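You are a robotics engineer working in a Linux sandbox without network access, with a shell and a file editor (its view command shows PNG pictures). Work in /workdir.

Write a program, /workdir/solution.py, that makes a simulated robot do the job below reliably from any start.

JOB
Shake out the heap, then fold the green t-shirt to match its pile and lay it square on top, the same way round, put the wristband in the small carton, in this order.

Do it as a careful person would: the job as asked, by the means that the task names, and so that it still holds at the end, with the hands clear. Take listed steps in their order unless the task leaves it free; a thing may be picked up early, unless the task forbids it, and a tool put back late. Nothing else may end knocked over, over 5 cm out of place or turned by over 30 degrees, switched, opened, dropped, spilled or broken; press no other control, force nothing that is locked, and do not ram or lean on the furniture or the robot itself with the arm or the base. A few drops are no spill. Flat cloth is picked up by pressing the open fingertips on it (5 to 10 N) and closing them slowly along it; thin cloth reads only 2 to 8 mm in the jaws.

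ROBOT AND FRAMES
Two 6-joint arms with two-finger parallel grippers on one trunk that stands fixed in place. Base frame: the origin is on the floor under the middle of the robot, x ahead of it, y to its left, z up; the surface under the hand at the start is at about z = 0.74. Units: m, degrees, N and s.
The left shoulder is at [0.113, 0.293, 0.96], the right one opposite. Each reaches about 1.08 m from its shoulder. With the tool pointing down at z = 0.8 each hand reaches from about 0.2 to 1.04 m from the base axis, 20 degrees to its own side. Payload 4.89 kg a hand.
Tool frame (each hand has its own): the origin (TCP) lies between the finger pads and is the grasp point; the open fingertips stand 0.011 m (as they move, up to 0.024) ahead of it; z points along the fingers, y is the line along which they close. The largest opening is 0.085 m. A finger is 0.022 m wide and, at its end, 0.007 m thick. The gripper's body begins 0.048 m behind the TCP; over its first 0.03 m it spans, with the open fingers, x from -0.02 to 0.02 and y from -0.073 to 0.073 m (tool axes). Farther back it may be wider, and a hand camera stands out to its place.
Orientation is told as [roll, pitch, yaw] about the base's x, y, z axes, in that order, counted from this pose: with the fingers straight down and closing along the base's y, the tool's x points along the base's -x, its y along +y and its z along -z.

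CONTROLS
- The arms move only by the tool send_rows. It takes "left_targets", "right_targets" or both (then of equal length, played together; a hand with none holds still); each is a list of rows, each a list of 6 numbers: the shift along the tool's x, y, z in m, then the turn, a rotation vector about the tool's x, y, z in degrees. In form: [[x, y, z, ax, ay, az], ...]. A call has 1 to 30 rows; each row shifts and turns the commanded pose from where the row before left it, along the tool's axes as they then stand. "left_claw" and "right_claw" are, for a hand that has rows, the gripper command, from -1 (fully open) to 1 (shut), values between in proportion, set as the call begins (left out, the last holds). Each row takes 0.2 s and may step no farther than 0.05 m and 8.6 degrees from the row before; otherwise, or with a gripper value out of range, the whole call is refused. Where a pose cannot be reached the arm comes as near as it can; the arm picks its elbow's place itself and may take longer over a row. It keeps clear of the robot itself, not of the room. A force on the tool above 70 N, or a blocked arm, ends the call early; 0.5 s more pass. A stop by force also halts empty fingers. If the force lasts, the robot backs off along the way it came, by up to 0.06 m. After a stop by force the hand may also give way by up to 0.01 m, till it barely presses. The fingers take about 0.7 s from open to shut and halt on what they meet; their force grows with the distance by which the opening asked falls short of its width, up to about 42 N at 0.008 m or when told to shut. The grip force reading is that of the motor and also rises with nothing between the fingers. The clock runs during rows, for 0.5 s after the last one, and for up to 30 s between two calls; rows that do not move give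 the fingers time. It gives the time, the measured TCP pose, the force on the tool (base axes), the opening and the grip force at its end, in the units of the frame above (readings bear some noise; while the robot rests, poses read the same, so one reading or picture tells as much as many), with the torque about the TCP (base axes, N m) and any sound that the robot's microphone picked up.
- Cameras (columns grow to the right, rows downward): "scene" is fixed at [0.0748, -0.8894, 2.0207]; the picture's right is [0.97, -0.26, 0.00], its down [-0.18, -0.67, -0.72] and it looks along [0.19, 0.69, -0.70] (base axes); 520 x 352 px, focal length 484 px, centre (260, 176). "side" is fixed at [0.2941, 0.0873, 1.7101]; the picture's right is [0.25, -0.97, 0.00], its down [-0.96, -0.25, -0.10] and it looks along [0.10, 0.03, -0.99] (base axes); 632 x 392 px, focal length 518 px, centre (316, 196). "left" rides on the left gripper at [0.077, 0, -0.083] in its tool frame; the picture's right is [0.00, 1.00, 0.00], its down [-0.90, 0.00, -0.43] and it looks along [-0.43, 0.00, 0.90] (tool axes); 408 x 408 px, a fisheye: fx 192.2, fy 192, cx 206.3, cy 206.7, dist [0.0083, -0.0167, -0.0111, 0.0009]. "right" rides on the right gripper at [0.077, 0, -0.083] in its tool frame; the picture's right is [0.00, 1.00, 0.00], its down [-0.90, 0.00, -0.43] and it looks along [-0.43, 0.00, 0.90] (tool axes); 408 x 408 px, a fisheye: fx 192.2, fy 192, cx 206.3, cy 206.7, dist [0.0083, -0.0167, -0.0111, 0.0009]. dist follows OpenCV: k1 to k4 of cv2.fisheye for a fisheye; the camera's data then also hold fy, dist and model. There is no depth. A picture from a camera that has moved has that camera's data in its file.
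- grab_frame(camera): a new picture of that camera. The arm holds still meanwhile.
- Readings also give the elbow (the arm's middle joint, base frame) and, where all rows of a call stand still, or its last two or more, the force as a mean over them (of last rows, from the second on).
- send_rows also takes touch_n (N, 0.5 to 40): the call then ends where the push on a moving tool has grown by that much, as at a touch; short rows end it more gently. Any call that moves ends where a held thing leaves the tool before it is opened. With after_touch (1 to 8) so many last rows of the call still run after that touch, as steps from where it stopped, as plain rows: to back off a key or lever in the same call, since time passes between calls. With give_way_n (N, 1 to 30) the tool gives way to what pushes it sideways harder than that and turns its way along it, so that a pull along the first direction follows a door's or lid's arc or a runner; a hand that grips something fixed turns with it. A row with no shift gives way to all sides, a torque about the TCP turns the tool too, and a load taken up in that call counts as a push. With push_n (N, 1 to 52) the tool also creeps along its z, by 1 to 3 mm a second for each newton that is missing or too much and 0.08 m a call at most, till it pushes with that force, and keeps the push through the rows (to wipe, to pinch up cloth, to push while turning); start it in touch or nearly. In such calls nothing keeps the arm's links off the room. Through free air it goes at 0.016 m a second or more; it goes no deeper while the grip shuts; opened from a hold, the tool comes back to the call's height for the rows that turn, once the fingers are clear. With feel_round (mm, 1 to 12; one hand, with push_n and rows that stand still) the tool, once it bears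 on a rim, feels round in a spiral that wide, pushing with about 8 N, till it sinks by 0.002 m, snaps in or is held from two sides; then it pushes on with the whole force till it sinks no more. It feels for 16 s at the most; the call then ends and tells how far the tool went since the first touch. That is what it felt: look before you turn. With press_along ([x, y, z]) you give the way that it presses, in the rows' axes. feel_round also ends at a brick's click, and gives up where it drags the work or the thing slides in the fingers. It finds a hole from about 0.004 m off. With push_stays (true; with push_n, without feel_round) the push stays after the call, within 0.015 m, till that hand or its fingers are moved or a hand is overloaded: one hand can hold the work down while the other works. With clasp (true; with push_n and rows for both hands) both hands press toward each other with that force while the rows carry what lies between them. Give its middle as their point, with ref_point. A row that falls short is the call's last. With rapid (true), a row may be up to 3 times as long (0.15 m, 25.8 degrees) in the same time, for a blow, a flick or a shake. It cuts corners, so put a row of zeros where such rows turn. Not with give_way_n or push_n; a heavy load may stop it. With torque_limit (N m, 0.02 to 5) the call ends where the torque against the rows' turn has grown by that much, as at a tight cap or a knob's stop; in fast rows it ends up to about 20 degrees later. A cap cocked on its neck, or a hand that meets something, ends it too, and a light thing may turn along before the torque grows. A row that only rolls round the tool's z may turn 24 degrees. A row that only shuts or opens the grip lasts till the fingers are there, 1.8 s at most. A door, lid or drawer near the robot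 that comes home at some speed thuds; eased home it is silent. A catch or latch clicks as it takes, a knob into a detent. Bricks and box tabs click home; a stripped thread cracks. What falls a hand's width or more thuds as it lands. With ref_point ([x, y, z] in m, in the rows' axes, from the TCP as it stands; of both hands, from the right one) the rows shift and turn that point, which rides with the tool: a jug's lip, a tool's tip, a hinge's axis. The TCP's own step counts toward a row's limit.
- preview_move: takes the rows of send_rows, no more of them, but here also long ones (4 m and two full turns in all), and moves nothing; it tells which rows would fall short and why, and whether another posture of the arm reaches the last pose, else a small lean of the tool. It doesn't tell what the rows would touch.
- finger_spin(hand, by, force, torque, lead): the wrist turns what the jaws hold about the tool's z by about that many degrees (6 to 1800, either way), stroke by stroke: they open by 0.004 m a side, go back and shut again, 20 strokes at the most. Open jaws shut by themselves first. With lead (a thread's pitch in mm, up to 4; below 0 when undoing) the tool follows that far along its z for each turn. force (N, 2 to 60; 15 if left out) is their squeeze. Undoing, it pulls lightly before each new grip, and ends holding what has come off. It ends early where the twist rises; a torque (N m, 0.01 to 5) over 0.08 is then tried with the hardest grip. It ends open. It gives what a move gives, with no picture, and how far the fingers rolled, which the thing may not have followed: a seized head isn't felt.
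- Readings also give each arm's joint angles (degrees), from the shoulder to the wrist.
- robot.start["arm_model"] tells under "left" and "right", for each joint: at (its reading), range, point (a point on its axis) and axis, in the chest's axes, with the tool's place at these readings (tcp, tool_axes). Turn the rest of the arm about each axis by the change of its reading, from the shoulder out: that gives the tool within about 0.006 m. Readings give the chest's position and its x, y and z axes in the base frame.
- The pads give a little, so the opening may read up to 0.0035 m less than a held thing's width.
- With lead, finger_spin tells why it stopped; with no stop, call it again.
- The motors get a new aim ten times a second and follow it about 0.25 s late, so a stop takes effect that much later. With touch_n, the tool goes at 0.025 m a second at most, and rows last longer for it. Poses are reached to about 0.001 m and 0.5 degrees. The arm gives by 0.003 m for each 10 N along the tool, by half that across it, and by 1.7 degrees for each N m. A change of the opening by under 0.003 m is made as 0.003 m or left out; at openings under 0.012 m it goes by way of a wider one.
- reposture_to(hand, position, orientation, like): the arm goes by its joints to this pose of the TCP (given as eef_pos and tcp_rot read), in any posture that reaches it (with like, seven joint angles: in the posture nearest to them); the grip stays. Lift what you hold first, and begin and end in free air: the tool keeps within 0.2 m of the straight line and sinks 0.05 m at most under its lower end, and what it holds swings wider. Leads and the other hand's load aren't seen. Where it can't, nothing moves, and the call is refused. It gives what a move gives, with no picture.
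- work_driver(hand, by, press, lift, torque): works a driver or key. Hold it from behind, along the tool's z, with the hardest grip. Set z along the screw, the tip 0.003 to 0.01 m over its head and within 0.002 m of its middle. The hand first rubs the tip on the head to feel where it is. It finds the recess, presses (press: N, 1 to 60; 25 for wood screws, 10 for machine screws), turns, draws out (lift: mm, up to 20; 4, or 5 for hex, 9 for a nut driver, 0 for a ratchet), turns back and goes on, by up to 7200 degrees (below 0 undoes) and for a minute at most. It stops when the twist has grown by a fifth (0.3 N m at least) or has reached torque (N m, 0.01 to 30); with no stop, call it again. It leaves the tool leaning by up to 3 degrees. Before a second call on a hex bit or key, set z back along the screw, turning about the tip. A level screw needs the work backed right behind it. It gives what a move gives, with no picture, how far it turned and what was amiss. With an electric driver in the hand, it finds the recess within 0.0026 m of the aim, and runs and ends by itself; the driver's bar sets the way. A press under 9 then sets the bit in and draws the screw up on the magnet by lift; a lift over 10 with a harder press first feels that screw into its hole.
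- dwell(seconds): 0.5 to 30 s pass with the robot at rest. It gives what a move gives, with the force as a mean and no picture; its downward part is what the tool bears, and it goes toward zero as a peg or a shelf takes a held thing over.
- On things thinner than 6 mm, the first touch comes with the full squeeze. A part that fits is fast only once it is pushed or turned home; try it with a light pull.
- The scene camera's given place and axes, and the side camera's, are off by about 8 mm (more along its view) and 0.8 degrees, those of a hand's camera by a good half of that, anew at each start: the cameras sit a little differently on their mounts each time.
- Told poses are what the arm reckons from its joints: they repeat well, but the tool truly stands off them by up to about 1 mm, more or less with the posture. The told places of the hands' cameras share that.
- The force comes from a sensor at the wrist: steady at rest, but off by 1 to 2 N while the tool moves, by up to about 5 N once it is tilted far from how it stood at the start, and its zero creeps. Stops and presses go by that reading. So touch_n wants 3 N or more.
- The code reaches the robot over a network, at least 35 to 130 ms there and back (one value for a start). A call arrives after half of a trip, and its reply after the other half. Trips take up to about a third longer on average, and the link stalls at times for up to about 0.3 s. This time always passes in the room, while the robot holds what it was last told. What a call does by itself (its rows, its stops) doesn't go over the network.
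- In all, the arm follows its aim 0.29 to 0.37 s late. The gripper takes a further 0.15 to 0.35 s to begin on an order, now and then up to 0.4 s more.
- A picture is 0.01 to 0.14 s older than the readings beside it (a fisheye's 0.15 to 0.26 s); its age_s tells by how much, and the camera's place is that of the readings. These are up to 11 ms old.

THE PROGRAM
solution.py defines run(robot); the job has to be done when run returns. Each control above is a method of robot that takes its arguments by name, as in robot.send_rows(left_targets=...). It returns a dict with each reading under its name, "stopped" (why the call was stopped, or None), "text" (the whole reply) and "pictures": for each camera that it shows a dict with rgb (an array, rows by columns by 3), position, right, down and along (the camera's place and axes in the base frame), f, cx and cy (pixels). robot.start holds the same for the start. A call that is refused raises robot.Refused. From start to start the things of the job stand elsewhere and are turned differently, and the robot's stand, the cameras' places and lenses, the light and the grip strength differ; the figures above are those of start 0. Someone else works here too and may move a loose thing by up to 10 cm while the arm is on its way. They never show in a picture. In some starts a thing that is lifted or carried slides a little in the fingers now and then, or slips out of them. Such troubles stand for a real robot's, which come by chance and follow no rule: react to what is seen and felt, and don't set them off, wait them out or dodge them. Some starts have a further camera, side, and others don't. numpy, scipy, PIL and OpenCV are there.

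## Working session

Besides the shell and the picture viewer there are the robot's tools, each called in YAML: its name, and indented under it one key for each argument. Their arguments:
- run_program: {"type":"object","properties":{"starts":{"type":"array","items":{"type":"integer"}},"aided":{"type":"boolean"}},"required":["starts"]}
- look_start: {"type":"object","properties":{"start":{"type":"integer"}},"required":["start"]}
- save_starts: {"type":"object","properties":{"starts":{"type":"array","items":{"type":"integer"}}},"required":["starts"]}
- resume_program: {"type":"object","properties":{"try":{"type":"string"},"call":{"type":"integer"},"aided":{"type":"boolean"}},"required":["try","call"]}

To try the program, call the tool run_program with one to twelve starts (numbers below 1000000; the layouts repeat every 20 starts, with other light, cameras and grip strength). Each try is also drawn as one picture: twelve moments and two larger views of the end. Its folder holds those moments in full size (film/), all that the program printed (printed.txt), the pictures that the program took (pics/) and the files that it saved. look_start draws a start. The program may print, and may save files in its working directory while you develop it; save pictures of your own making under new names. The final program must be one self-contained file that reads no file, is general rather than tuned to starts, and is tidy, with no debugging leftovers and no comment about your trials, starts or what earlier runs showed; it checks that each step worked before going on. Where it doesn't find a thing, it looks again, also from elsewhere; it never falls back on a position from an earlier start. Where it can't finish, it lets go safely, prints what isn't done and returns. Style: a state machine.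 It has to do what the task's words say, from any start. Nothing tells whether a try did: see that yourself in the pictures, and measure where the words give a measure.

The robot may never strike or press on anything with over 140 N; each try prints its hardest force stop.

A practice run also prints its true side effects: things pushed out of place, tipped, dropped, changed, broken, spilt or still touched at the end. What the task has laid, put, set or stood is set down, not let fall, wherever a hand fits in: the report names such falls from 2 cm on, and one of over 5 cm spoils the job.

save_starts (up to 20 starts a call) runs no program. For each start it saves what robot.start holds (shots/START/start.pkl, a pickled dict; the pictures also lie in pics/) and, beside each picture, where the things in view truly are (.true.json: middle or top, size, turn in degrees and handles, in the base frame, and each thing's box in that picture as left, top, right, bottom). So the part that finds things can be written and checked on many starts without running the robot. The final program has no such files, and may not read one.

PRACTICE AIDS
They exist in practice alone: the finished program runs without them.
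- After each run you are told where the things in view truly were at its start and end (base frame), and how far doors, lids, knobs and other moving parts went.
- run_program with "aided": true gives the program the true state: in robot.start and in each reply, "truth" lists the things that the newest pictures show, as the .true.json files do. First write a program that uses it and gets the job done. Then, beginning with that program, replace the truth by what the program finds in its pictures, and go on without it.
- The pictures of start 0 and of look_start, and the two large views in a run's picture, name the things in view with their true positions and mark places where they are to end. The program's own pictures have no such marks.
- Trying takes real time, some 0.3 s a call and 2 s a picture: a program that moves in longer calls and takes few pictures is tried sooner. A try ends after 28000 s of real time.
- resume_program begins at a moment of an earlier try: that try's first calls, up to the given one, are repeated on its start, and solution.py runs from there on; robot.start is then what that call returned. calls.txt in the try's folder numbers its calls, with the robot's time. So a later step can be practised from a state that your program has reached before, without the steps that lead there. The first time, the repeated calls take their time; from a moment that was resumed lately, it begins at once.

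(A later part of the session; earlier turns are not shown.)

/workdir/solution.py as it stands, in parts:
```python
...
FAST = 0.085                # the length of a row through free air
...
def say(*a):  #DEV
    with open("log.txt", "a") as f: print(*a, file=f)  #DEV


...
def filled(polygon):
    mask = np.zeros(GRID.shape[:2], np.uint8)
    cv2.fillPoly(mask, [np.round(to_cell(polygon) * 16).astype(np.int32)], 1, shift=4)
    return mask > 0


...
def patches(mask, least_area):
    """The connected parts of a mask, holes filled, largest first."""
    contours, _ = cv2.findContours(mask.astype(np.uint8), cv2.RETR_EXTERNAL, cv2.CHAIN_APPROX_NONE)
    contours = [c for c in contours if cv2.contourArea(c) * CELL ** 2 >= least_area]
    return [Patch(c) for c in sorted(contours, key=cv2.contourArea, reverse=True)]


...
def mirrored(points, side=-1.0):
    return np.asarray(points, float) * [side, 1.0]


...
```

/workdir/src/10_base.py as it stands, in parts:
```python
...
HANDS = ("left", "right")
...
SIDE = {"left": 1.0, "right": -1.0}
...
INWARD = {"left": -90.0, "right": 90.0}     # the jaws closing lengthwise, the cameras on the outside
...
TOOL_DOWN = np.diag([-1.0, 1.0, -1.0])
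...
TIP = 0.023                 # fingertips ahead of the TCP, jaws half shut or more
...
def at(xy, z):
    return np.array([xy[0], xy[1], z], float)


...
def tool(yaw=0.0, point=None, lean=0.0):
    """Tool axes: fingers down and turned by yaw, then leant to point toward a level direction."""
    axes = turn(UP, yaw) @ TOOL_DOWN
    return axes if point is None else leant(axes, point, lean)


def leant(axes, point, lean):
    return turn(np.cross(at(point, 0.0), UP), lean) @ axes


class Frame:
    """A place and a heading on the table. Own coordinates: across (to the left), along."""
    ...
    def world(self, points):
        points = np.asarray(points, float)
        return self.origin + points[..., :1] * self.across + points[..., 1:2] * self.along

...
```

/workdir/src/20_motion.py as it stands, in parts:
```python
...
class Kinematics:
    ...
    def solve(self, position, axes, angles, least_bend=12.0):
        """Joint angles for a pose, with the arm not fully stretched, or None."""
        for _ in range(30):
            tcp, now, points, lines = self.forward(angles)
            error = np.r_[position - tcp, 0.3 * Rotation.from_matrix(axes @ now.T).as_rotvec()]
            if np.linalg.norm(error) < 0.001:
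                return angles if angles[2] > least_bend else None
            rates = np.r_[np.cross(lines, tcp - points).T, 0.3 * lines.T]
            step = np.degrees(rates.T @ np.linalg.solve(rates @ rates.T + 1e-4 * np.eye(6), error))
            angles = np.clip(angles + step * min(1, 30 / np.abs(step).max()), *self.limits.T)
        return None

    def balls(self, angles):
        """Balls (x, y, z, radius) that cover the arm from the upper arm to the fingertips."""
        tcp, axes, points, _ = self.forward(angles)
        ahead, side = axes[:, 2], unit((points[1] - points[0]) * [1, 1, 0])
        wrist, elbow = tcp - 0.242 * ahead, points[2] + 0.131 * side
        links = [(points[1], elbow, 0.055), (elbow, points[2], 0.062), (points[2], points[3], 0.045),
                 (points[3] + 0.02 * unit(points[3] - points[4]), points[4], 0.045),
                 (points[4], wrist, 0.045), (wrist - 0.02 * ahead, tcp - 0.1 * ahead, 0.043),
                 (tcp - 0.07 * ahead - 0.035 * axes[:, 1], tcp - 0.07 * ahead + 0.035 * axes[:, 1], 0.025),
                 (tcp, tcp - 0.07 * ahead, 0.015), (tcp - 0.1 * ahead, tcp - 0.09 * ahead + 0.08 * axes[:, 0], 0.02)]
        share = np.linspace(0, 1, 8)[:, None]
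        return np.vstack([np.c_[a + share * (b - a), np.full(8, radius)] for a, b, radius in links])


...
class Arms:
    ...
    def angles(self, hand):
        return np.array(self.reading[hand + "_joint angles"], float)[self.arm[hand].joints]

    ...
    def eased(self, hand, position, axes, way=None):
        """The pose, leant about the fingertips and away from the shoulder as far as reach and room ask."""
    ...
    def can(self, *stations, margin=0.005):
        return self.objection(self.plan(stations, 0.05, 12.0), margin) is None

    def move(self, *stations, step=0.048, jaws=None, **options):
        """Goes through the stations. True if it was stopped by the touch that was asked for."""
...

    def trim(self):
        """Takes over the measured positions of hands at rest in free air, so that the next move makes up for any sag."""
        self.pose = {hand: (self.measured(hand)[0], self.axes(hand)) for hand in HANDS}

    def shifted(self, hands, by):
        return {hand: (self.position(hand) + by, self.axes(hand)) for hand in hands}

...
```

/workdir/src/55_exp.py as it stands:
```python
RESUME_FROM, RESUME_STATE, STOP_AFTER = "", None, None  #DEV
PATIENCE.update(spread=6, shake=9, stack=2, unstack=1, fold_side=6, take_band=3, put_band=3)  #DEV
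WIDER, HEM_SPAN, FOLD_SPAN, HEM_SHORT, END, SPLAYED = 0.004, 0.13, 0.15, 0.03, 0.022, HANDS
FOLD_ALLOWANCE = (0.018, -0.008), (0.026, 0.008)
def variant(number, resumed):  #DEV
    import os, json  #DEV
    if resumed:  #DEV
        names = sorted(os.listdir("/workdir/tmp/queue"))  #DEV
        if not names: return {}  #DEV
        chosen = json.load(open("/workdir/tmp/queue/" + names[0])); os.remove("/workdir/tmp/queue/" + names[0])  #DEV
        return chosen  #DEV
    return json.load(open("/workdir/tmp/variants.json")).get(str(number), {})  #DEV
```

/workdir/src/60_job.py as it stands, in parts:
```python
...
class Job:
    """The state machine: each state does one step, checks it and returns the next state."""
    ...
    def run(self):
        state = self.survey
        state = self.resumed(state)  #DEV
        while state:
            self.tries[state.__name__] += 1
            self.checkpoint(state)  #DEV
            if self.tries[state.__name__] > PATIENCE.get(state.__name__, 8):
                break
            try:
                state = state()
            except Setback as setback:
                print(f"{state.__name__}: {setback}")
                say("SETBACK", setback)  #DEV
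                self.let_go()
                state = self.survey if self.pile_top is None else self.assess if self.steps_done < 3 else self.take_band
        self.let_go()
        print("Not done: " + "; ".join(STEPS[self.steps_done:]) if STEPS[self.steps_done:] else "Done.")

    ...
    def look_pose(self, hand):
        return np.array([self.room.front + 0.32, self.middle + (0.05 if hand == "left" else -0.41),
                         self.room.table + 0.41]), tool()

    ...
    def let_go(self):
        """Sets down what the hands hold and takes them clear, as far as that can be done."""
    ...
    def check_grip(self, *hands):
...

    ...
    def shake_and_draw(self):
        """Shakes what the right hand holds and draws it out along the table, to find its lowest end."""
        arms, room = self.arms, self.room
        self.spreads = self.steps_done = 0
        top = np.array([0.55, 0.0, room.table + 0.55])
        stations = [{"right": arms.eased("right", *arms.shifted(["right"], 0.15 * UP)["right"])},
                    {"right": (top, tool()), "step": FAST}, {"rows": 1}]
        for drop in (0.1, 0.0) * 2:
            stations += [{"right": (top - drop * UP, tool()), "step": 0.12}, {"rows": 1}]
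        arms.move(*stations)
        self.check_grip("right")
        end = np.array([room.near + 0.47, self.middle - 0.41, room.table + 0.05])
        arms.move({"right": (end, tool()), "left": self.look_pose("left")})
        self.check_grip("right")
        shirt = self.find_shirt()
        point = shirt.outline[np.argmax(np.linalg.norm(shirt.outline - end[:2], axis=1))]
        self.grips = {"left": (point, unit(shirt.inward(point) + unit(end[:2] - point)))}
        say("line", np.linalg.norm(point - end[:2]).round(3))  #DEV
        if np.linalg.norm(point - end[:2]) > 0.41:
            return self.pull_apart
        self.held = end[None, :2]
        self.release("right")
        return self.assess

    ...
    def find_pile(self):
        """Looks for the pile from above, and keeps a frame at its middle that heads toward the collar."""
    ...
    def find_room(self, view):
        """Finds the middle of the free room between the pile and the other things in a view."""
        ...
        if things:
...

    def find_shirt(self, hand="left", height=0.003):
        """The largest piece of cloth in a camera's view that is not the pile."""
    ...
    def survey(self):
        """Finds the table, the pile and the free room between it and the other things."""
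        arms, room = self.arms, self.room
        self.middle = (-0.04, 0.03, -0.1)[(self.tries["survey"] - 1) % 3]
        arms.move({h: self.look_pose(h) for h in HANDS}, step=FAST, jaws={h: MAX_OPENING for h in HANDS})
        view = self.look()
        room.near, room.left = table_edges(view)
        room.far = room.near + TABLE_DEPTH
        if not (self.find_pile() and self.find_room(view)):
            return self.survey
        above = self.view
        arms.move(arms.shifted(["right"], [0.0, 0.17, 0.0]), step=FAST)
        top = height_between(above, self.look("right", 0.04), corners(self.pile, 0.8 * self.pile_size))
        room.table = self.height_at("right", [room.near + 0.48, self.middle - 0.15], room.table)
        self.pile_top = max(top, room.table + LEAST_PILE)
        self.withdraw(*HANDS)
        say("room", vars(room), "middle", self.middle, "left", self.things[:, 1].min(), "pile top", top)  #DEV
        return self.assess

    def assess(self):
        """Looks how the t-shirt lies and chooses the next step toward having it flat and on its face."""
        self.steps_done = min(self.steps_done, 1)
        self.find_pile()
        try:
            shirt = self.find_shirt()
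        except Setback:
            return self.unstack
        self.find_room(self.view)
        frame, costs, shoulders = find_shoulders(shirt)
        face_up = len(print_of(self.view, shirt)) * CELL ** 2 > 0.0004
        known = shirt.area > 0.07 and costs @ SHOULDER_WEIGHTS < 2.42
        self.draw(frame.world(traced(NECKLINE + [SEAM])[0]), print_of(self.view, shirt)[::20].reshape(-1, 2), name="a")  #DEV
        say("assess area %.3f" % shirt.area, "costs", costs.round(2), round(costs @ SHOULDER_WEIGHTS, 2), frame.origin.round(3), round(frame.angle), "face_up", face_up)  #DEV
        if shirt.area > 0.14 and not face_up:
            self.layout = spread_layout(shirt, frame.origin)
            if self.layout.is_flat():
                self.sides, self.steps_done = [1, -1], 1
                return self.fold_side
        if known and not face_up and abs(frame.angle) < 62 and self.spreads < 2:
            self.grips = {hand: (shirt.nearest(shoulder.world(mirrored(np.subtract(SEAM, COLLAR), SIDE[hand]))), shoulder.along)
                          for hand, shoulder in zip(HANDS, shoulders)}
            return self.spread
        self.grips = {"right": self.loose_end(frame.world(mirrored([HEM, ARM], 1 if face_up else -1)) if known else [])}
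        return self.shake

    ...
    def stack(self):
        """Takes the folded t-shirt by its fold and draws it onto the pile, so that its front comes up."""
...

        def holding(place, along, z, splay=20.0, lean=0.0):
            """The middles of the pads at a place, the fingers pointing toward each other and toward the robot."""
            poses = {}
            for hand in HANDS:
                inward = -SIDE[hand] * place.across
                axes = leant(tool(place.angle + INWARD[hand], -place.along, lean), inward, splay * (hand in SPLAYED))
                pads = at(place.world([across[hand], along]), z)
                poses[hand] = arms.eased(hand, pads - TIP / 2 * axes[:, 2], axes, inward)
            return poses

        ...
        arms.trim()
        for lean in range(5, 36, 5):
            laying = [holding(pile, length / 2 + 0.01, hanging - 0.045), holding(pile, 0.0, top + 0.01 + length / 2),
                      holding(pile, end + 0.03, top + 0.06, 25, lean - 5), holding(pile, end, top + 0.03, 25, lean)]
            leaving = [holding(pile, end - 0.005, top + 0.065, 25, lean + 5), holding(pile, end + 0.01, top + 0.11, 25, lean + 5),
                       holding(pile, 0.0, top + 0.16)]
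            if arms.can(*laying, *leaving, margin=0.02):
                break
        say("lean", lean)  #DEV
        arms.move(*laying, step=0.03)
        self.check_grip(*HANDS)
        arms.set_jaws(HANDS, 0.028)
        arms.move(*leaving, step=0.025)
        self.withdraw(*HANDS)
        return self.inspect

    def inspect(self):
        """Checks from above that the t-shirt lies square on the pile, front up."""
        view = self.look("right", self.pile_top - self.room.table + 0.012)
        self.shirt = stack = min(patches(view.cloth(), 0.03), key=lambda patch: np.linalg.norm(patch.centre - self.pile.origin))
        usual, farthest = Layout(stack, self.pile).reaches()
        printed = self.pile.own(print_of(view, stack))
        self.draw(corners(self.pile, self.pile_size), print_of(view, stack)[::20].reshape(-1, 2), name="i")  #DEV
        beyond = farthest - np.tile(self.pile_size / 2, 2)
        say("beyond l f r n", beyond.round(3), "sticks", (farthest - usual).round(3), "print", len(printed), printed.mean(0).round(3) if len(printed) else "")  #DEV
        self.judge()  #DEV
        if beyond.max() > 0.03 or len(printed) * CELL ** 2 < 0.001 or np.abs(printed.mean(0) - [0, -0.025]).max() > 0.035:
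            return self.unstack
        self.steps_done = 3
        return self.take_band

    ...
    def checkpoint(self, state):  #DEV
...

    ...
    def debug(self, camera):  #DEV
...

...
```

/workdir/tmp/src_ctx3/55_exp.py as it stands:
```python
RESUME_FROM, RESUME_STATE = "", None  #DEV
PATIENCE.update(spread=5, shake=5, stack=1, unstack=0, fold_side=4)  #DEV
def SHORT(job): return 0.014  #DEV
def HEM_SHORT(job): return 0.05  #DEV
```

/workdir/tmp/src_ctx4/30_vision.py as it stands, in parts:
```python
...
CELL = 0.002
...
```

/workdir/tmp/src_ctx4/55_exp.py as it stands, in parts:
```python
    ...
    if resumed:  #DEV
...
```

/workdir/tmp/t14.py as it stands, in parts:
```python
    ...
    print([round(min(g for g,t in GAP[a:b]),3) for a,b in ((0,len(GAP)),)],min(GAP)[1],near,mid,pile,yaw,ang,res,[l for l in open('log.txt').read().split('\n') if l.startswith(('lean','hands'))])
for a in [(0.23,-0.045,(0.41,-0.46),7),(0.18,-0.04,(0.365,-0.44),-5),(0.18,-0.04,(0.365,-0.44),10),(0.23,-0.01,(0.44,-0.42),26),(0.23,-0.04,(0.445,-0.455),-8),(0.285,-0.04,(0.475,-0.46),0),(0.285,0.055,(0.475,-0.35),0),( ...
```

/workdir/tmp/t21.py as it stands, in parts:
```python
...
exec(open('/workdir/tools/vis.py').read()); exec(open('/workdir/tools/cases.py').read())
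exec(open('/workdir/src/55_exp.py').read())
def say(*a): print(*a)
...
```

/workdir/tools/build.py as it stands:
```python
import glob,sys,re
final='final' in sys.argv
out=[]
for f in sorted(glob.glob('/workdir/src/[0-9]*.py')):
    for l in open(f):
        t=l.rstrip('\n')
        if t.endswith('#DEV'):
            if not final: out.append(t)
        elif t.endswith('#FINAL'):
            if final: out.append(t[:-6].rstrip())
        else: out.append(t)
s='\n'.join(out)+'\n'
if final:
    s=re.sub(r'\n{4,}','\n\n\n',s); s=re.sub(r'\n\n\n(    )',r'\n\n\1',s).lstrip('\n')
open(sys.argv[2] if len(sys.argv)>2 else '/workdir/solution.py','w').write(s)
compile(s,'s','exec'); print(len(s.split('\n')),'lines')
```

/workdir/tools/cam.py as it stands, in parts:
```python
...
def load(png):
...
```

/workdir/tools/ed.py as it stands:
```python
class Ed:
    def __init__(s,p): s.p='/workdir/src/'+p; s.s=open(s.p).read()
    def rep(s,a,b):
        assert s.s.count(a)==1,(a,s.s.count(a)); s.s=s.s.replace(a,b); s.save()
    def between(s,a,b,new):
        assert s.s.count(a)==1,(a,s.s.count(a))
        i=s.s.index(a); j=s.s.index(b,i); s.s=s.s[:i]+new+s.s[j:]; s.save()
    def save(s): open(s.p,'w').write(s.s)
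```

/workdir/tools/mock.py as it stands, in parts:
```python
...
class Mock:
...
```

```bash
cd /workdir; python tools/build.py; cat > tmp/t22.py <<'E'
import sys,os; sys.path.insert(0,'/workdir/tools')
from mock import *
globals().update(G)
m=Mock(15,[]); A=m.A
names=['upper','elbow','fore','w1','w2','wrist','body','fingers','cam']
def gap(poses,verbose=True):
    q={h:A.arm[h].solve(*poses[h],A.arm[h].home*[0,1,1,1,1,0]) for h in HANDS}
    if any(v is None for v in q.values()): return None
    a,b=[A.arm[h].balls(q[h]) for h in HANDS]
    D=np.linalg.norm(a[:,None,:3]-b[None,:,:3],axis=2)-a[:,None,3]-b[None,:,3]
    M=D.reshape(9,8,9,8).min((1,3)); o=np.argsort(M.ravel())[:3]
    if verbose: print([(names[k//9],names[k%9],round(M.ravel()[k],3)) for k in o],q['left'].round(),q['right'].round())
    return D.min()
def P(p,r): return np.array(p),Rot.from_euler('xyz',r,degrees=True).as_matrix()@TOOL_DOWN
if __name__=='__main__':
  print('limits')
  for l,r in [(([0.284,-0.347,0.833],[-10,-25,-98]),([0.26,-0.506,0.86],[10,-25,82])),(([0.272,-0.375,0.832],[-24,-25,-80]),([0.295,-0.533,0.846],[26,-25,100])),(([0.279,-0.341,0.84],[-22,-25,-90]),([0.273,-0.5,0.836],[23,-25,90])),(([0.299,-0.378,0.845],[-16,-25,-102]),([0.258,-0.531,0.836],[18,-25,78])),(([0.2896,-0.3385,0.8307],[-4.9,-24.7,-97.5]),([0.2796,-0.4974,0.8605],[2.2,0.2,82.5]))]:
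    gap({'left':P(*l),'right':P(*r)})
  print('fine')
  for l,r in [(([0.284,-0.348,0.822],[-10,-25,-98]),([0.26,-0.506,0.821],[10,-25,82])),(([0.25,-0.427,0.821],[-25,-25,-65]),([0.317,-0.571,0.82],[25,-25,115])),(([0.283,-0.427,0.82],[-15,-25,-65]),([0.351,-0.572,0.821],[15,-25,115])),(([0.332,-0.388,0.952],[0,-20,-65]),([0.398,-0.532,0.953],[0,-20,115]))]:
    gap({'left':P(*l),'right':P(*r)})
E
python tmp/t22.py
```

```text
1215 lines
limits
[('body', 'upper', np.float64(0.032)), ('wrist', 'upper', np.float64(0.04)), ('cam', 'upper', np.float64(0.063))] [ 57.  45.  81. 139.  66. -41.] [ -67.  -18.  146.  102.   86. -152.]
[('body', 'upper', np.float64(0.038)), ('wrist', 'upper', np.float64(0.053)), ('cam', 'upper', np.float64(0.076))] [ 57.  49.  77. 139.  58. -25.] [ -47.    3.  133.  102.   99. -150.]
[('body', 'upper', np.float64(0.038)), ('wrist', 'upper', np.float64(0.057)), ('cam', 'upper', np.float64(0.08))] [ 55.  45.  80. 132.  58. -38.] [ -52.   -3.  141.  105.   94. -146.]
[('body', 'upper', np.float64(0.037)), ('wrist', 'upper', np.float64(0.055)), ('cam', 'upper', np.float64(0.078))] [ 56.  51.  67. 123.  61. -48.] [ -65.   -6.  143.  107.   90. -147.]
[('body', 'upper', np.float64(0.038)), ('wrist', 'upper', np.float64(0.046)), ('cam', 'upper', np.float64(0.069))] [ 57.  44.  84. 145.  71. -38.] [ -52.  -32.  155.  122.   92. -135.]
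fine
[('body', 'upper', np.float64(0.038)), ('wrist', 'upper', np.float64(0.043)), ('cam', 'upper', np.float64(0.066))] [ 57.  46.  81. 140.  66. -41.] [ -67.  -11.  150.  112.   86. -152.]
[('wrist', 'upper', np.float64(0.033)), ('w2', 'upper', np.float64(0.037)), ('w1', 'upper', np.float64(0.046))] [ 61.  53.  73. 150.  63.  -4.] [ -44.   11.  130.  109.  105. -161.]
[('w2', 'upper', np.float64(0.025)), ('wrist', 'upper', np.float64(0.031)), ('w1', 'upper', np.float64(0.037))] [ 62.  54.  71. 149.  74.  -3.] [ -46.   11.  128.  111.   97. -163.]
[('w2', 'upper', np.float64(0.034)), ('w1', 'upper', np.float64(0.035)), ('wrist', 'upper', np.float64(0.059))] [ 62.  43.  65. 128.  89.  -3.] [ -45.   -7.  123.   97.   83. -161.]
```

```bash
cd /workdir; python - <<'E'
import json,glob
for s in range(20):
    T={}
    for f in glob.glob(f'shots/{s}/**/*.true.json',recursive=True):
        d=json.load(open(f)); d=d if isinstance(d,list) else d.get('things',d)
        for t in d:
            if t['name'].startswith('folded'): T[t['centre'][2]]=(t['centre'][:2],round(t['yaw']+90))
    print(s,[T[k] for k in sorted(T)[::-1]])
E
cat > tmp/t23.py <<'E'
exec(open('/workdir/tmp/t22.py').read().split("if __name__")[0])
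def holding(place,along,z,sl,sr,lean):
    poses={}
    for hand,splay in zip(HANDS,(sl,sr)):
        inward=-SIDE[hand]*place.across
        axes=leant(tool(place.angle+INWARD[hand],-place.along,lean),inward,splay)
        poses[hand]=(at(place.world([SIDE[hand]*0.075,along]),z)-TIP/2*axes[:,2],axes)
    return poses
for pile in (Frame((0.365,-0.435),-6),Frame((0.365,-0.435),10),Frame((0.40,-0.45),0),Frame((0.42,-0.43),15)):
  print(pile.origin,pile.angle)
  for sl,sr in ((25,25),(25,10),(25,0),(35,0),(35,25)):
    print('  ',sl,sr,[(lean,[round(gap(holding(pile,a,z,sl,sr,lean),False) or -1,3) for a,z in ((-0.10,0.81),(-0.10,0.845))]) for lean in (5,15,25,35)])
E
python tmp/t23.py | sed 's/np.float64//g'
```

```text
0 []
1 []
2 []
3 []
4 []
5 []
6 []
7 []
8 []
9 []
10 []
11 []
12 []
13 []
14 []
15 []
16 []
17 []
18 []
19 []
[ 0.365 -0.435] -6.0
   25 25 [(5, [(0.032), (0.014)]), (15, [(0.037), (0.02)]), (25, [(0.05), (0.036)]), (35, [(0.069), (0.056)])]
   25 10 [(5, [(0.029), (0.009)]), (15, [(0.039), (0.023)]), (25, [(0.057), (0.044)]), (35, [(0.078), (0.066)])]
   25 0 [(5, [(0.03), (0.01)]), (15, [(0.046), (0.03)]), (25, [(0.066), (0.053)]), (35, [(0.087), (0.075)])]
   35 0 [(5, [(0.04), (0.019)]), (15, [(0.053), (0.036)]), (25, [(0.072), (0.057)]), (35, [(0.091), (0.078)])]
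   35 25 [(5, [(0.046), (0.027)]), (15, [(0.048), (0.03)]), (25, [(0.059), (0.043)]), (35, [(0.076), (0.061)])]
[ 0.365 -0.435] 10.0
   25 25 [(5, [(-0.012), (-0.026)]), (15, [(0.013), (-0.009)]), (25, [(0.031), (0.014)]), (35, [(0.053), (0.038)])]
   25 10 [(5, [(-0.011), (-0.023)]), (15, [(0.019), (-0.001)]), (25, [(0.04), (0.023)]), (35, [(0.062), (0.048)])]
   25 0 [(5, [(-0.009), (-0.018)]), (15, [(0.026), (0.007)]), (25, [(0.048), (0.033)]), (35, [(0.07), (0.057)])]
   35 0 [(5, [(-0.001), (-0.015)]), (15, [(0.028), (0.006)]), (25, [(0.048), (0.03)]), (35, [(0.07), (0.054)])]
   35 25 [(5, [(-0.001), (-0.019)]), (15, [(0.018), (-0.007)]), (25, [(0.034), (0.013)]), (35, [(0.054), (0.037)])]
[ 0.4  -0.45] 0.0
   25 25 [(5, [(0.037), (0.019)]), (15, [(0.053), (0.039)]), (25, [(0.074), (0.062)]), (35, [(0.096), (0.085)])]
   25 10 [(5, [(0.042), (0.025)]), (15, [(0.062), (0.048)]), (25, [(0.084), (0.072)]), (35, [(0.106), (0.096)])]
   25 0 [(5, [(0.049), (0.033)]), (15, [(0.071), (0.058)]), (25, [(0.093), (0.082)]), (35, [(0.103), (0.103)])]
   35 0 [(5, [(0.053), (0.035)]), (15, [(0.073), (0.059)]), (25, [(0.094), (0.082)]), (35, [(0.116), (0.105)])]
   35 25 [(5, [(0.044), (0.025)]), (15, [(0.058), (0.042)]), (25, [(0.077), (0.063)]), (35, [(0.099), (0.086)])]
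[ 0.42 -0.43] 15.0
   25 25 [(5, [(0.035), (0.028)]), (15, [(0.064), (0.051)]), (25, [(0.086), (0.074)]), (35, [(0.108), (0.098)])]
   25 10 [(5, [(0.041), (0.037)]), (15, [(0.073), (0.06)]), (25, [(0.095), (0.085)]), (35, [(0.118), (0.108)])]
   25 0 [(5, [(0.047), (0.045)]), (15, [(0.081), (0.069)]), (25, [(0.102), (0.093)]), (35, [(0.103), (0.103)])]
   35 0 [(5, [(0.045), (0.041)]), (15, [(0.079), (0.065)]), (25, [(0.101), (0.089)]), (35, [(0.117), (0.112)])]
   35 25 [(5, [(0.036), (0.026)]), (15, [(0.063), (0.047)]), (25, [(0.084), (0.071)]), (35, [(0.107), (0.094)])]
```

```bash
cd /workdir; for s in $(seq 0 19); do f=$(ls runs/*_start$s/log.txt 2>/dev/null | xargs grep -h -m1 '^pile .*\[(' | tail -1); echo "$s $f"; done | cut -c1-160; grep -h -E '^(carton|wristband)' runs/018_*/log.txt runs/011_*/log.txt | head -60; ls shots/0 shots/0/pics 2>/dev/null
```

```text
0 pile [ 0.442 -0.45 ] -10.6 [0.202 0.224] [([0.445, -0.455, 0.771], -8.0), ([0.455, -0.459, 0.75], -11.0)]
1 pile [ 0.425 -0.431] 14.0 [0.205 0.232] [([0.425, -0.429, 0.771], 15.0), ([0.435, -0.417, 0.75], 12.0)]
2 pile [ 0.479 -0.445] 7.9 [0.206 0.228] [([0.475, -0.447, 0.771], 9.0), ([0.486, -0.435, 0.75], 7.0)]
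3 pile [ 0.393 -0.434] 0.0 [0.204 0.234] [([0.392, -0.433, 0.771], 0.0), ([0.401, -0.43, 0.75], -3.0)]
4 pile [ 0.41 -0.44] -2.9 [0.202 0.224] [([0.402, -0.443, 0.771], 0.0), ([0.411, -0.441, 0.75], -3.0)]
5 pile [ 0.371 -0.451] 4.6 [0.202 0.226] [([0.363, -0.447, 0.771], 7.0), ([0.375, -0.437, 0.75], 4.0)]
6 pile [ 0.415 -0.452] 4.8 [0.205 0.229] [([0.411, -0.452, 0.771], 7.0), ([0.423, -0.443, 0.75], 4.0)]
7 pile [ 0.439 -0.421] 23.2 [0.21  0.235] [([0.436, -0.425, 0.771], 26.0), ([0.443, -0.417, 0.75], 23.0)]
8 pile [ 0.405 -0.463] -4.8 [0.206 0.23 ] [([0.404, -0.454, 0.771], -3.0), ([0.414, -0.454, 0.75], -6.0)]
9 pile [ 0.426 -0.434] -13.8 [0.203 0.226] [([0.427, -0.438, 0.771], -12.0), ([0.436, -0.44, 0.75], -15.0)]
10 pile [ 0.409 -0.462] 4.8 [0.208 0.233] [([0.411, -0.461, 0.771], 7.0), ([0.423, -0.452, 0.75], 4.0)]
11 pile [ 0.406 -0.457] 0.0 [0.206 0.236] [([0.405, -0.451, 0.771], -1.0), ([0.413, -0.449, 0.75], -4.0)]
12 pile [ 0.422 -0.442] 0.0 [0.2   0.224] [([0.414, -0.441, 0.771], 2.0), ([0.423, -0.435, 0.75], 0.0)]
13 pile [ 0.45 -0.34] -6.2 [0.2   0.224] [([0.447, -0.336, 0.771], -4.0), ([0.456, -0.336, 0.75], -6.0)]
14 pile [ 0.432 -0.42 ] -9.4 [0.205 0.229] [([0.439, -0.42, 0.771], -7.0), ([0.449, -0.424, 0.75], -10.0)]
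15 pile [ 0.375 -0.432] -7.9 [0.205 0.229] [([0.365, -0.432, 0.771], -5.0), ([0.374, -0.434, 0.75], -8.0)]
16 pile [ 0.427 -0.438] 15.3 [0.198 0.222] [([0.419, -0.432, 0.771], 16.0), ([0.429, -0.419, 0.75], 14.0)]
17 pile [ 0.357 -0.426] 0.0 [0.204 0.226] [([0.35, -0.429, 0.771], 3.0), ([0.361, -0.423, 0.75], 1.0)]
18 pile [ 0.424 -0.429] 2.5 [0.204 0.231] [([0.423, -0.423, 0.771], 3.0), ([0.433, -0.417, 0.75], 1.0)]
19 pile [ 0.434 -0.468] -7.6 [0.208 0.231] [([0.433, -0.463, 0.771], -6.0), ([0.442, -0.465, 0.75], -8.0)]
carton [0.471 0.367] [0.12  0.098] 0 [None, [0.466, 0.366, 0.765]]
wristband [0.358 0.31 ] [0.051 0.054] -20 [[0.353, 0.311, 0.765]]
wristband [0.361 0.308] [0.055 0.061] 27 [[0.353, 0.311, 0.765]]
carton [0.469 0.363] [0.122 0.102] 0 [None, [0.466, 0.366, 0.765]]
carton [0.472 0.367] [0.118 0.096] 0 [None, [0.466, 0.366, 0.765]]
wristband [0.467 0.362] [0.06 0.06] 19 [[0.461, 0.362, 0.769]]
carton [0.522 0.35 ] [0.124 0.1  ] -20 [None, [0.516, 0.341, 0.765]]
wristband [0.364 0.284] [0.053 0.055] 34 [[0.364, 0.278, 0.765]]
wristband [0.369 0.283] [0.058 0.066] -27 [[0.364, 0.278, 0.765]]
carton [0.514 0.348] [0.126 0.105] -20 [None, [0.516, 0.341, 0.765]]
carton [0.523 0.35 ] [0.122 0.101] -20 [None, [0.516, 0.341, 0.765]]
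wristband [0.513 0.358] [0.061 0.064] 44 [[0.508, 0.35, 0.769]]
carton [0.499 0.361] [0.12  0.103] 29 [None, [0.501, 0.356, 0.765]]
wristband [0.317 0.302] [0.053 0.057] -26 [[0.32, 0.301, 0.765]]
wristband [0.32  0.302] [0.058 0.052] 35 [[0.32, 0.301, 0.765]]
carton [0.499 0.358] [0.124 0.104] 29 [None, [0.501, 0.356, 0.765]]
carton [0.499 0.36 ] [0.119 0.103] 29 [None, [0.5, 0.356, 0.765]]
wristband [0.5   0.361] [0.062 0.063] 0 [[0.5, 0.357, 0.769]]
carton [0.511 0.287] [0.123 0.104] 4 [None, [0.514, 0.293, 0.765]]
wristband [0.331 0.301] [0.054 0.058] 0 [[0.339, 0.308, 0.765]]
wristband [0.34  0.304] [0.057 0.068] -18 [[0.339, 0.308, 0.765]]
carton [0.507 0.288] [0.127 0.106] 4 [None, [0.514, 0.293, 0.765]]
carton [0.511 0.288] [0.122 0.104] 5 [None, [0.514, 0.293, 0.765]]
wristband [0.504 0.28 ] [0.06  0.063] 18 [[0.506, 0.286, 0.769]]
carton [0.531 0.441] [0.122 0.1  ] 14 [None, [0.533, 0.443, 0.765]]
wristband [0.374 0.405] [0.055 0.058] 26 [[0.38, 0.408, 0.765]]
wristband [0.383 0.404] [0.056 0.068] 0 [[0.38, 0.408, 0.765]]
carton [0.527 0.439] [0.127 0.106] 15 [None, [0.533, 0.443, 0.765]]
carton [0.532 0.44 ] [0.122 0.1  ] 14 [None, [0.533, 0.442, 0.765]]
wristband [0.522 0.436] [0.06 0.06] 19 [[0.524, 0.439, 0.769]]
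carton [0.561 0.326] [0.123 0.102] -14 [None, [0.557, 0.324, 0.765]]
wristband [0.442 0.319] [0.054 0.055] -18 [[0.443, 0.319, 0.765]]
wristband [0.45 0.32] [0.061 0.067] 34 [[0.443, 0.319, 0.765]]
carton [0.863 0.324] [0.179 0.183] -32 [None, [0.557, 0.324, 0.765]]
carton [1.112 0.296] [0.114 0.068] 0 [None, [0.557, 0.324, 0.765]]
carton [0.55  0.326] [0.128 0.1  ] -13 [None, [0.557, 0.324, 0.765]]
wristband [0.925 0.321] [0.051 0.082] 15 [[0.924, 0.323, 0.765]]
wristband [0.935 0.322] [0.06  0.067] -27 [[0.924, 0.323, 0.765]]
carton [0.837 0.318] [0.182 0.181] 18 [None, [0.557, 0.324, 0.765]]
carton [1.099 0.284] [0.128 0.1  ] 0 [None, [0.557, 0.324, 0.765]]
carton [0.555 0.325] [0.142 0.101] -14 [None]
wristband [0.882 0.296] [0.037 0.089] 11 [[0.887, 0.306, 0.765]]
wristband [0.899 0.307] [0.06  0.071] 26 [[0.887, 0.306, 0.765]]
wristband [0.895 0.306] [0.06  0.064] 34 [[0.887, 0.306, 0.765]]
carton [0.853 0.323] [0.181 0.181] -28 [None, [0.557, 0.324, 0.765]]
carton [1.108 0.294] [0.11  0.082] 0 [None, [0.557, 0.324, 0.765]]
carton [0.562 0.325] [0.123 0.101] -14 [None, [0.557, 0.324, 0.765]]
wristband [0.918 0.323] [0.052 0.092] 0 [[0.913, 0.324, 0.765]]
wristband [0.923 0.324] [0.059 0.066] 18 [[0.913, 0.324, 0.765]]
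carton [0.849 0.324] [0.186 0.175] -2 [None, [0.557, 0.324, 0.765]]
carton [1.103 0.292] [0.116 0.094] 0 [None, [0.557, 0.324, 0.765]]
carton [0.55  0.326] [0.128 0.1  ] -13 [None, [0.557, 0.324, 0.765]]
wristband [0.907 0.323] [0.051 0.08 ] 19 [[0.907, 0.325, 0.765]]
wristband [0.918 0.325] [0.06  0.068] 27 [[0.907, 0.325, 0.765]]
carton [0.835 0.324] [0.178 0.19 ] 27 [None, [0.557, 0.324, 0.765]]
carton [1.096 0.284] [0.111 0.107] 0 [None, [0.557, 0.324, 0.765]]
carton [0.56  0.326] [0.141 0.099] -14 [None]
wristband [0.884 0.299] [0.026 0.079] 8 [[0.887, 0.315, 0.765]]
wristband [0.896 0.316] [0.06 0.07] 0 [[0.887, 0.315, 0.765]]
wristband [0.895 0.315] [0.06  0.065] 33 [[0.887, 0.315, 0.765]]
shots/0:
pics
start.pkl

shots/0/pics:
000_left.json
000_left.png
000_left.true.json
000_right.json
000_right.png
000_right.true.json
000_scene.json
000_scene.png
000_scene.true.json
000_side.json
000_side.png
000_side.true.json
```

```bash
cd /workdir; python - <<'E'
import sys; sys.path.insert(0,'/workdir/tools')
from ed import Ed
e=Ed('20_motion.py')
e.rep("tcp - 0.07 * ahead + 0.035 * axes[:, 1], 0.025),","tcp - 0.07 * ahead + 0.035 * axes[:, 1], 0.042),")
e.rep('''"""Joint angles for a pose, with the arm not fully stretched, or None."""''','''"""Joint angles for a pose, with the arm neither fully stretched nor fully folded, or None."""''')
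e.rep("return angles if angles[2] > least_bend else None","return angles if least_bend < angles[2] < 152.0 else None")
e=Ed('60_job.py')
e.between('''        def holding(place, along, z, splay=20.0, lean=0.0):''','''        say("lean", lean)  #DEV''','''        def holding(place, along, z, splays=(20, 20), lean=0.0):
            """The middles of the pads at a place, the fingers splayed toward each other and leant toward the robot."""
            poses, slant = {}, np.sin(np.radians(lean))
            for hand, splay in zip(HANDS, splays):
                inward = -SIDE[hand] * place.across
                axes = leant(tool(place.angle + INWARD[hand], -place.along, lean), inward, splay)
                pads = at(place.world([across[hand], along + 0.012 * slant]), z + 0.02 * slant)
                poses[hand] = arms.eased(hand, pads - TIP / 2 * axes[:, 2], axes, inward)
            return poses

        pile, top, end = self.pile, self.pile_top, END - length / 2
        hanging, low = top + length + 0.02, (25, 0)
        arms.move(holding(frame, length / 2 - 0.03, room.table + 0.07, (0, 0)), holding(frame, 0.02, hanging - 0.08, (10, 10)),
                  holding(frame, 0.04, hanging), holding(pile, length / 2 + 0.03, hanging), {"rows": 3})
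        self.check_grip(*HANDS)
        for hand in HANDS: self.debug(hand)  #DEV
        for lean in range(5, 46, 5):
            laying = [holding(pile, length / 2 + 0.01, hanging - 0.045), holding(pile, 0.0, top + 0.01 + length / 2, (20, 10), lean / 2),
                      holding(pile, end + 0.03, top + 0.06, low, lean), holding(pile, end, top + 0.03, low, lean)]
            back = np.sin(np.radians(lean - 10))
            leaving = [holding(pile, end + 0.035 * back, top + 0.06, low, lean), holding(pile, end + 0.02 + 0.08 * back, top + 0.1, low, lean),
                       holding(pile, 0.05, top + 0.16, low)]
            if arms.can(*laying, *leaving, margin=0.024):
                break
''')
e=Ed('20_motion.py')
e.between('''    def trim(self):''','''    def shifted(self, hands, by):''','')
e=Ed('55_exp.py')
e.rep("END, SPLAYED = 0.004, 0.13, 0.15, 0.03, 0.022, HANDS","END = 0.004, 0.13, 0.15, 0.03, 0.022")
E
python tools/build.py; sed -i 's/^for a in \[(0.23,-0.045/for a in [(0.18,-0.04,(0.35,-0.429),3),(0.18,-0.04,(0.363,-0.447),7),(0.23,-0.045/' tmp/t14.py; python tmp/t14.py
cat > dev/probe_stack.py <<'E'


def run(robot):
    J=Job(robot); J.draw=lambda *a,**k:None; J.arms.truth=None; J.debug=lambda h:None
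    near,mid=0.18,-0.04
    J.room.near,J.room.far,J.room.left=near,near+0.8,mid+0.59; J.middle=mid
    J.pile_size,J.pile_top=np.array([0.209,0.233]),0.781
    J.arms.move({h:J.look_pose(h) for h in HANDS},step=FAST)
    half=np.array([(0.105,0),(0.105,0.24)]); fr=Frame((0.52,-0.1),0)
    P=patches(filled(fr.world(np.vstack([half,mirrored(half)[::-1]]))),0)[0]
    J.find_shirt=lambda *a:P; J.find_pile=lambda:True; J.pinch=lambda *a,**k:None; J.check_grip=lambda *a:None
    for pile,yaw in (((0.365,-0.432),-6),((0.363,-0.447),7),((0.345,-0.429),3),((0.365,-0.46),25),((0.35,-0.47),-12),((0.392,-0.433),0),((0.40,-0.46),25),((0.405,-0.451),-1),((0.419,-0.432),16),((0.427,-0.438),-13),((0.436,-0.425),26),((0.44,-0.335),-4),((0.48,-0.45),9)):
        say("=====",pile,yaw); J.pile=Frame(pile,yaw)
        try: J.stack(); say("ok")
        except Setback as e: say("SETBACK",e); J.let_go()
E
cat dev/probe_stack.py >> solution.py
```

```text
1210 lines
[np.float64(0.026)] (57, 1, [0.4, -0.35, 0.95]) 0.18 -0.04 (0.35, -0.429) 3 0 ok ["hands ('left', 'right')", "hands ('right', 'left')", 'lean 25']
[np.float64(0.035)] (57, 1, [0.4, -0.36, 0.95]) 0.18 -0.04 (0.363, -0.447) 7 0 ok ["hands ('left', 'right')", "hands ('right', 'left')", 'lean 25']
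[np.float64(0.04)] (41, 2, [0.56, 0.0, 1.15]) 0.23 -0.045 (0.41, -0.46) 7 0 ok ["hands ('left', 'right')", "hands ('right', 'left')", 'lean 10']
[np.float64(0.038)] (57, 2, [0.42, -0.36, 0.95]) 0.18 -0.04 (0.365, -0.44) -5 0 ok ["hands ('left', 'right')", "hands ('right', 'left')", 'lean 20']
[np.float64(0.036)] (57, 1, [0.4, -0.35, 0.95]) 0.18 -0.04 (0.365, -0.44) 10 0 ok ["hands ('left', 'right')", "hands ('right', 'left')", 'lean 25']
[np.float64(0.04)] (40, 2, [0.56, 0.04, 1.15]) 0.23 -0.01 (0.44, -0.42) 26 0 ok ["hands ('left', 'right')", "hands ('right', 'left')", 'lean 5']
[np.float64(0.04)] (41, 2, [0.56, 0.01, 1.15]) 0.23 -0.04 (0.445, -0.455) -8 0 ok ["hands ('left', 'right')", "hands ('right', 'left')", 'lean 5']
[np.float64(0.04)] (41, 2, [0.6, 0.01, 1.15]) 0.285 -0.04 (0.475, -0.46) 0 0 ok ["hands ('left', 'right')", "hands ('right', 'left')", 'lean 5']
[np.float64(0.04)] (40, 2, [0.6, 0.11, 1.15]) 0.285 0.055 (0.475, -0.35) 0 0 ok ["hands ('left', 'right')", "hands ('right', 'left')", 'lean 5']
[np.float64(0.039)] (41, 3, [0.61, 0.1, 1.15]) 0.285 0.055 (0.475, -0.35) 0 5 ok ["hands ('left', 'right')", "hands ('right', 'left')", 'lean 5']
[np.float64(0.039)] (41, 3, [0.6, 0.01, 1.15]) 0.285 -0.04 (0.475, -0.46) 0 -5 ok ["hands ('left', 'right')", "hands ('right', 'left')", 'lean 5']
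```

run_program:
  starts: [15]
  aided: true

```text
start 15: the program ran to its end; ended at 259 s after 79 calls; force stops 0; side effects: none; picture: runs/020_start15/film.png
truly, at the start (base frame, m): green t-shirt middle [0.424, -0.02, 0.775], its own corners (two of the hem, then the upper outer ends) [[0.343, -0.015, 0.742], [0.419, 0.003, 0.741], [0.441, -0.118, 0.741], [0.363, 0.053, 0.743]], the middle of its top edge [0.515, -0.073, 0.741], 17% lying open; wristband middle [0.335, 0.302, 0.765], turned -119.0 degrees; band carton top [0.47, 0.353, 0.744], turned -71.0 degrees; small carton middle [0.47, 0.353, 0.765], turned -71.0 degrees
truly, at the end (base frame, m): green t-shirt middle [0.424, -0.02, 0.775], its own corners (two of the hem, then the upper outer ends) [[0.343, -0.015, 0.742], [0.419, 0.003, 0.741], [0.441, -0.118, 0.741], [0.363, 0.053, 0.743]], the middle of its top edge [0.515, -0.073, 0.741], 17% lying open; wristband middle [0.335, 0.302, 0.765], turned -119.0 degrees; band carton top [0.47, 0.353, 0.744], turned -71.0 degrees; folded green t-shirt middle [0.365, -0.432, 0.771], turned -95.0 degrees; folded green t-shirt middle [0.374, -0.434, 0.75], turned -98.0 degrees
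```

```bash
cd /workdir; grep -E '^(=====|lean|ok|SETBACK|left hand|right hand)' runs/020_start15/log.txt | cut -c1-200
```

```text
===== (0.365, -0.432) -6
lean 20
ok
===== (0.363, -0.447) 7
lean 25
ok
===== (0.345, -0.429) 3
lean 30
ok
===== (0.365, -0.46) 25
lean 20
ok
===== (0.35, -0.47) -12
lean 25
ok
===== (0.392, -0.433) 0
lean 10
ok
===== (0.4, -0.46) 25
lean 15
ok
===== (0.405, -0.451) -1
lean 5
ok
===== (0.419, -0.432) 16
lean 5
ok
===== (0.427, -0.438) -13
lean 5
ok
===== (0.436, -0.425) 26
lean 5
ok
===== (0.44, -0.335) -4
lean 5
ok
===== (0.48, -0.45) 9
lean 5
ok
```

```bash
cd /workdir; python - <<'E'
import sys; sys.path.insert(0,'/workdir/tools')
from ed import Ed
e=Ed('60_job.py')
e.rep('''        self.steps_done = min(self.steps_done, 1)
        self.find_pile()
        try:
            shirt = self.find_shirt()
        except Setback:
            return self.unstack
        self.find_room(self.view)
''','''        self.find_pile()
        try:
            shirt = self.find_shirt()
            self.find_room(self.view)
        except Setback:
            if self.steps_done == 2:
                return self.inspect
            shirt = self.find_shirt("right")
        self.steps_done = 0
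''')
e.between('''        if beyond.max() > 0.03 or len(printed)''','''        self.steps_done = 3''','''        if (np.any(beyond > [0.018, 0.022] * 2) or (farthest - usual).max() > 0.013
                or len(printed) * CELL ** 2 < 0.001 or np.abs(printed.mean(0) - [0, -0.025]).max() > 0.02):
            return self.unstack
''')
e.rep('''            self.checkpoint(state)  #DEV
''','''            self.checkpoint(state)  #DEV
            if state.__name__ in ("shake", "unstack") and self.arms.reading["time_s"] > TIME_CAP: break  #DEV
''')
e.rep("        self.spreads = self.steps_done = 0\n","        self.spreads = 0\n")
e.rep('''        self.check_grip("right")
        end = np.array([room.near + 0.47''','''        self.check_grip("right")
        self.steps_done = 0
        end = np.array([room.near + 0.47''')
e=Ed('55_exp.py')
e.rep('''PATIENCE.update(spread=6, shake=9, stack=2, unstack=1, fold_side=6, take_band=3, put_band=3)  #DEV''','''TIME_CAP = 400  #DEV''')
E
python tools/build.py
```

```text
1215 lines
```

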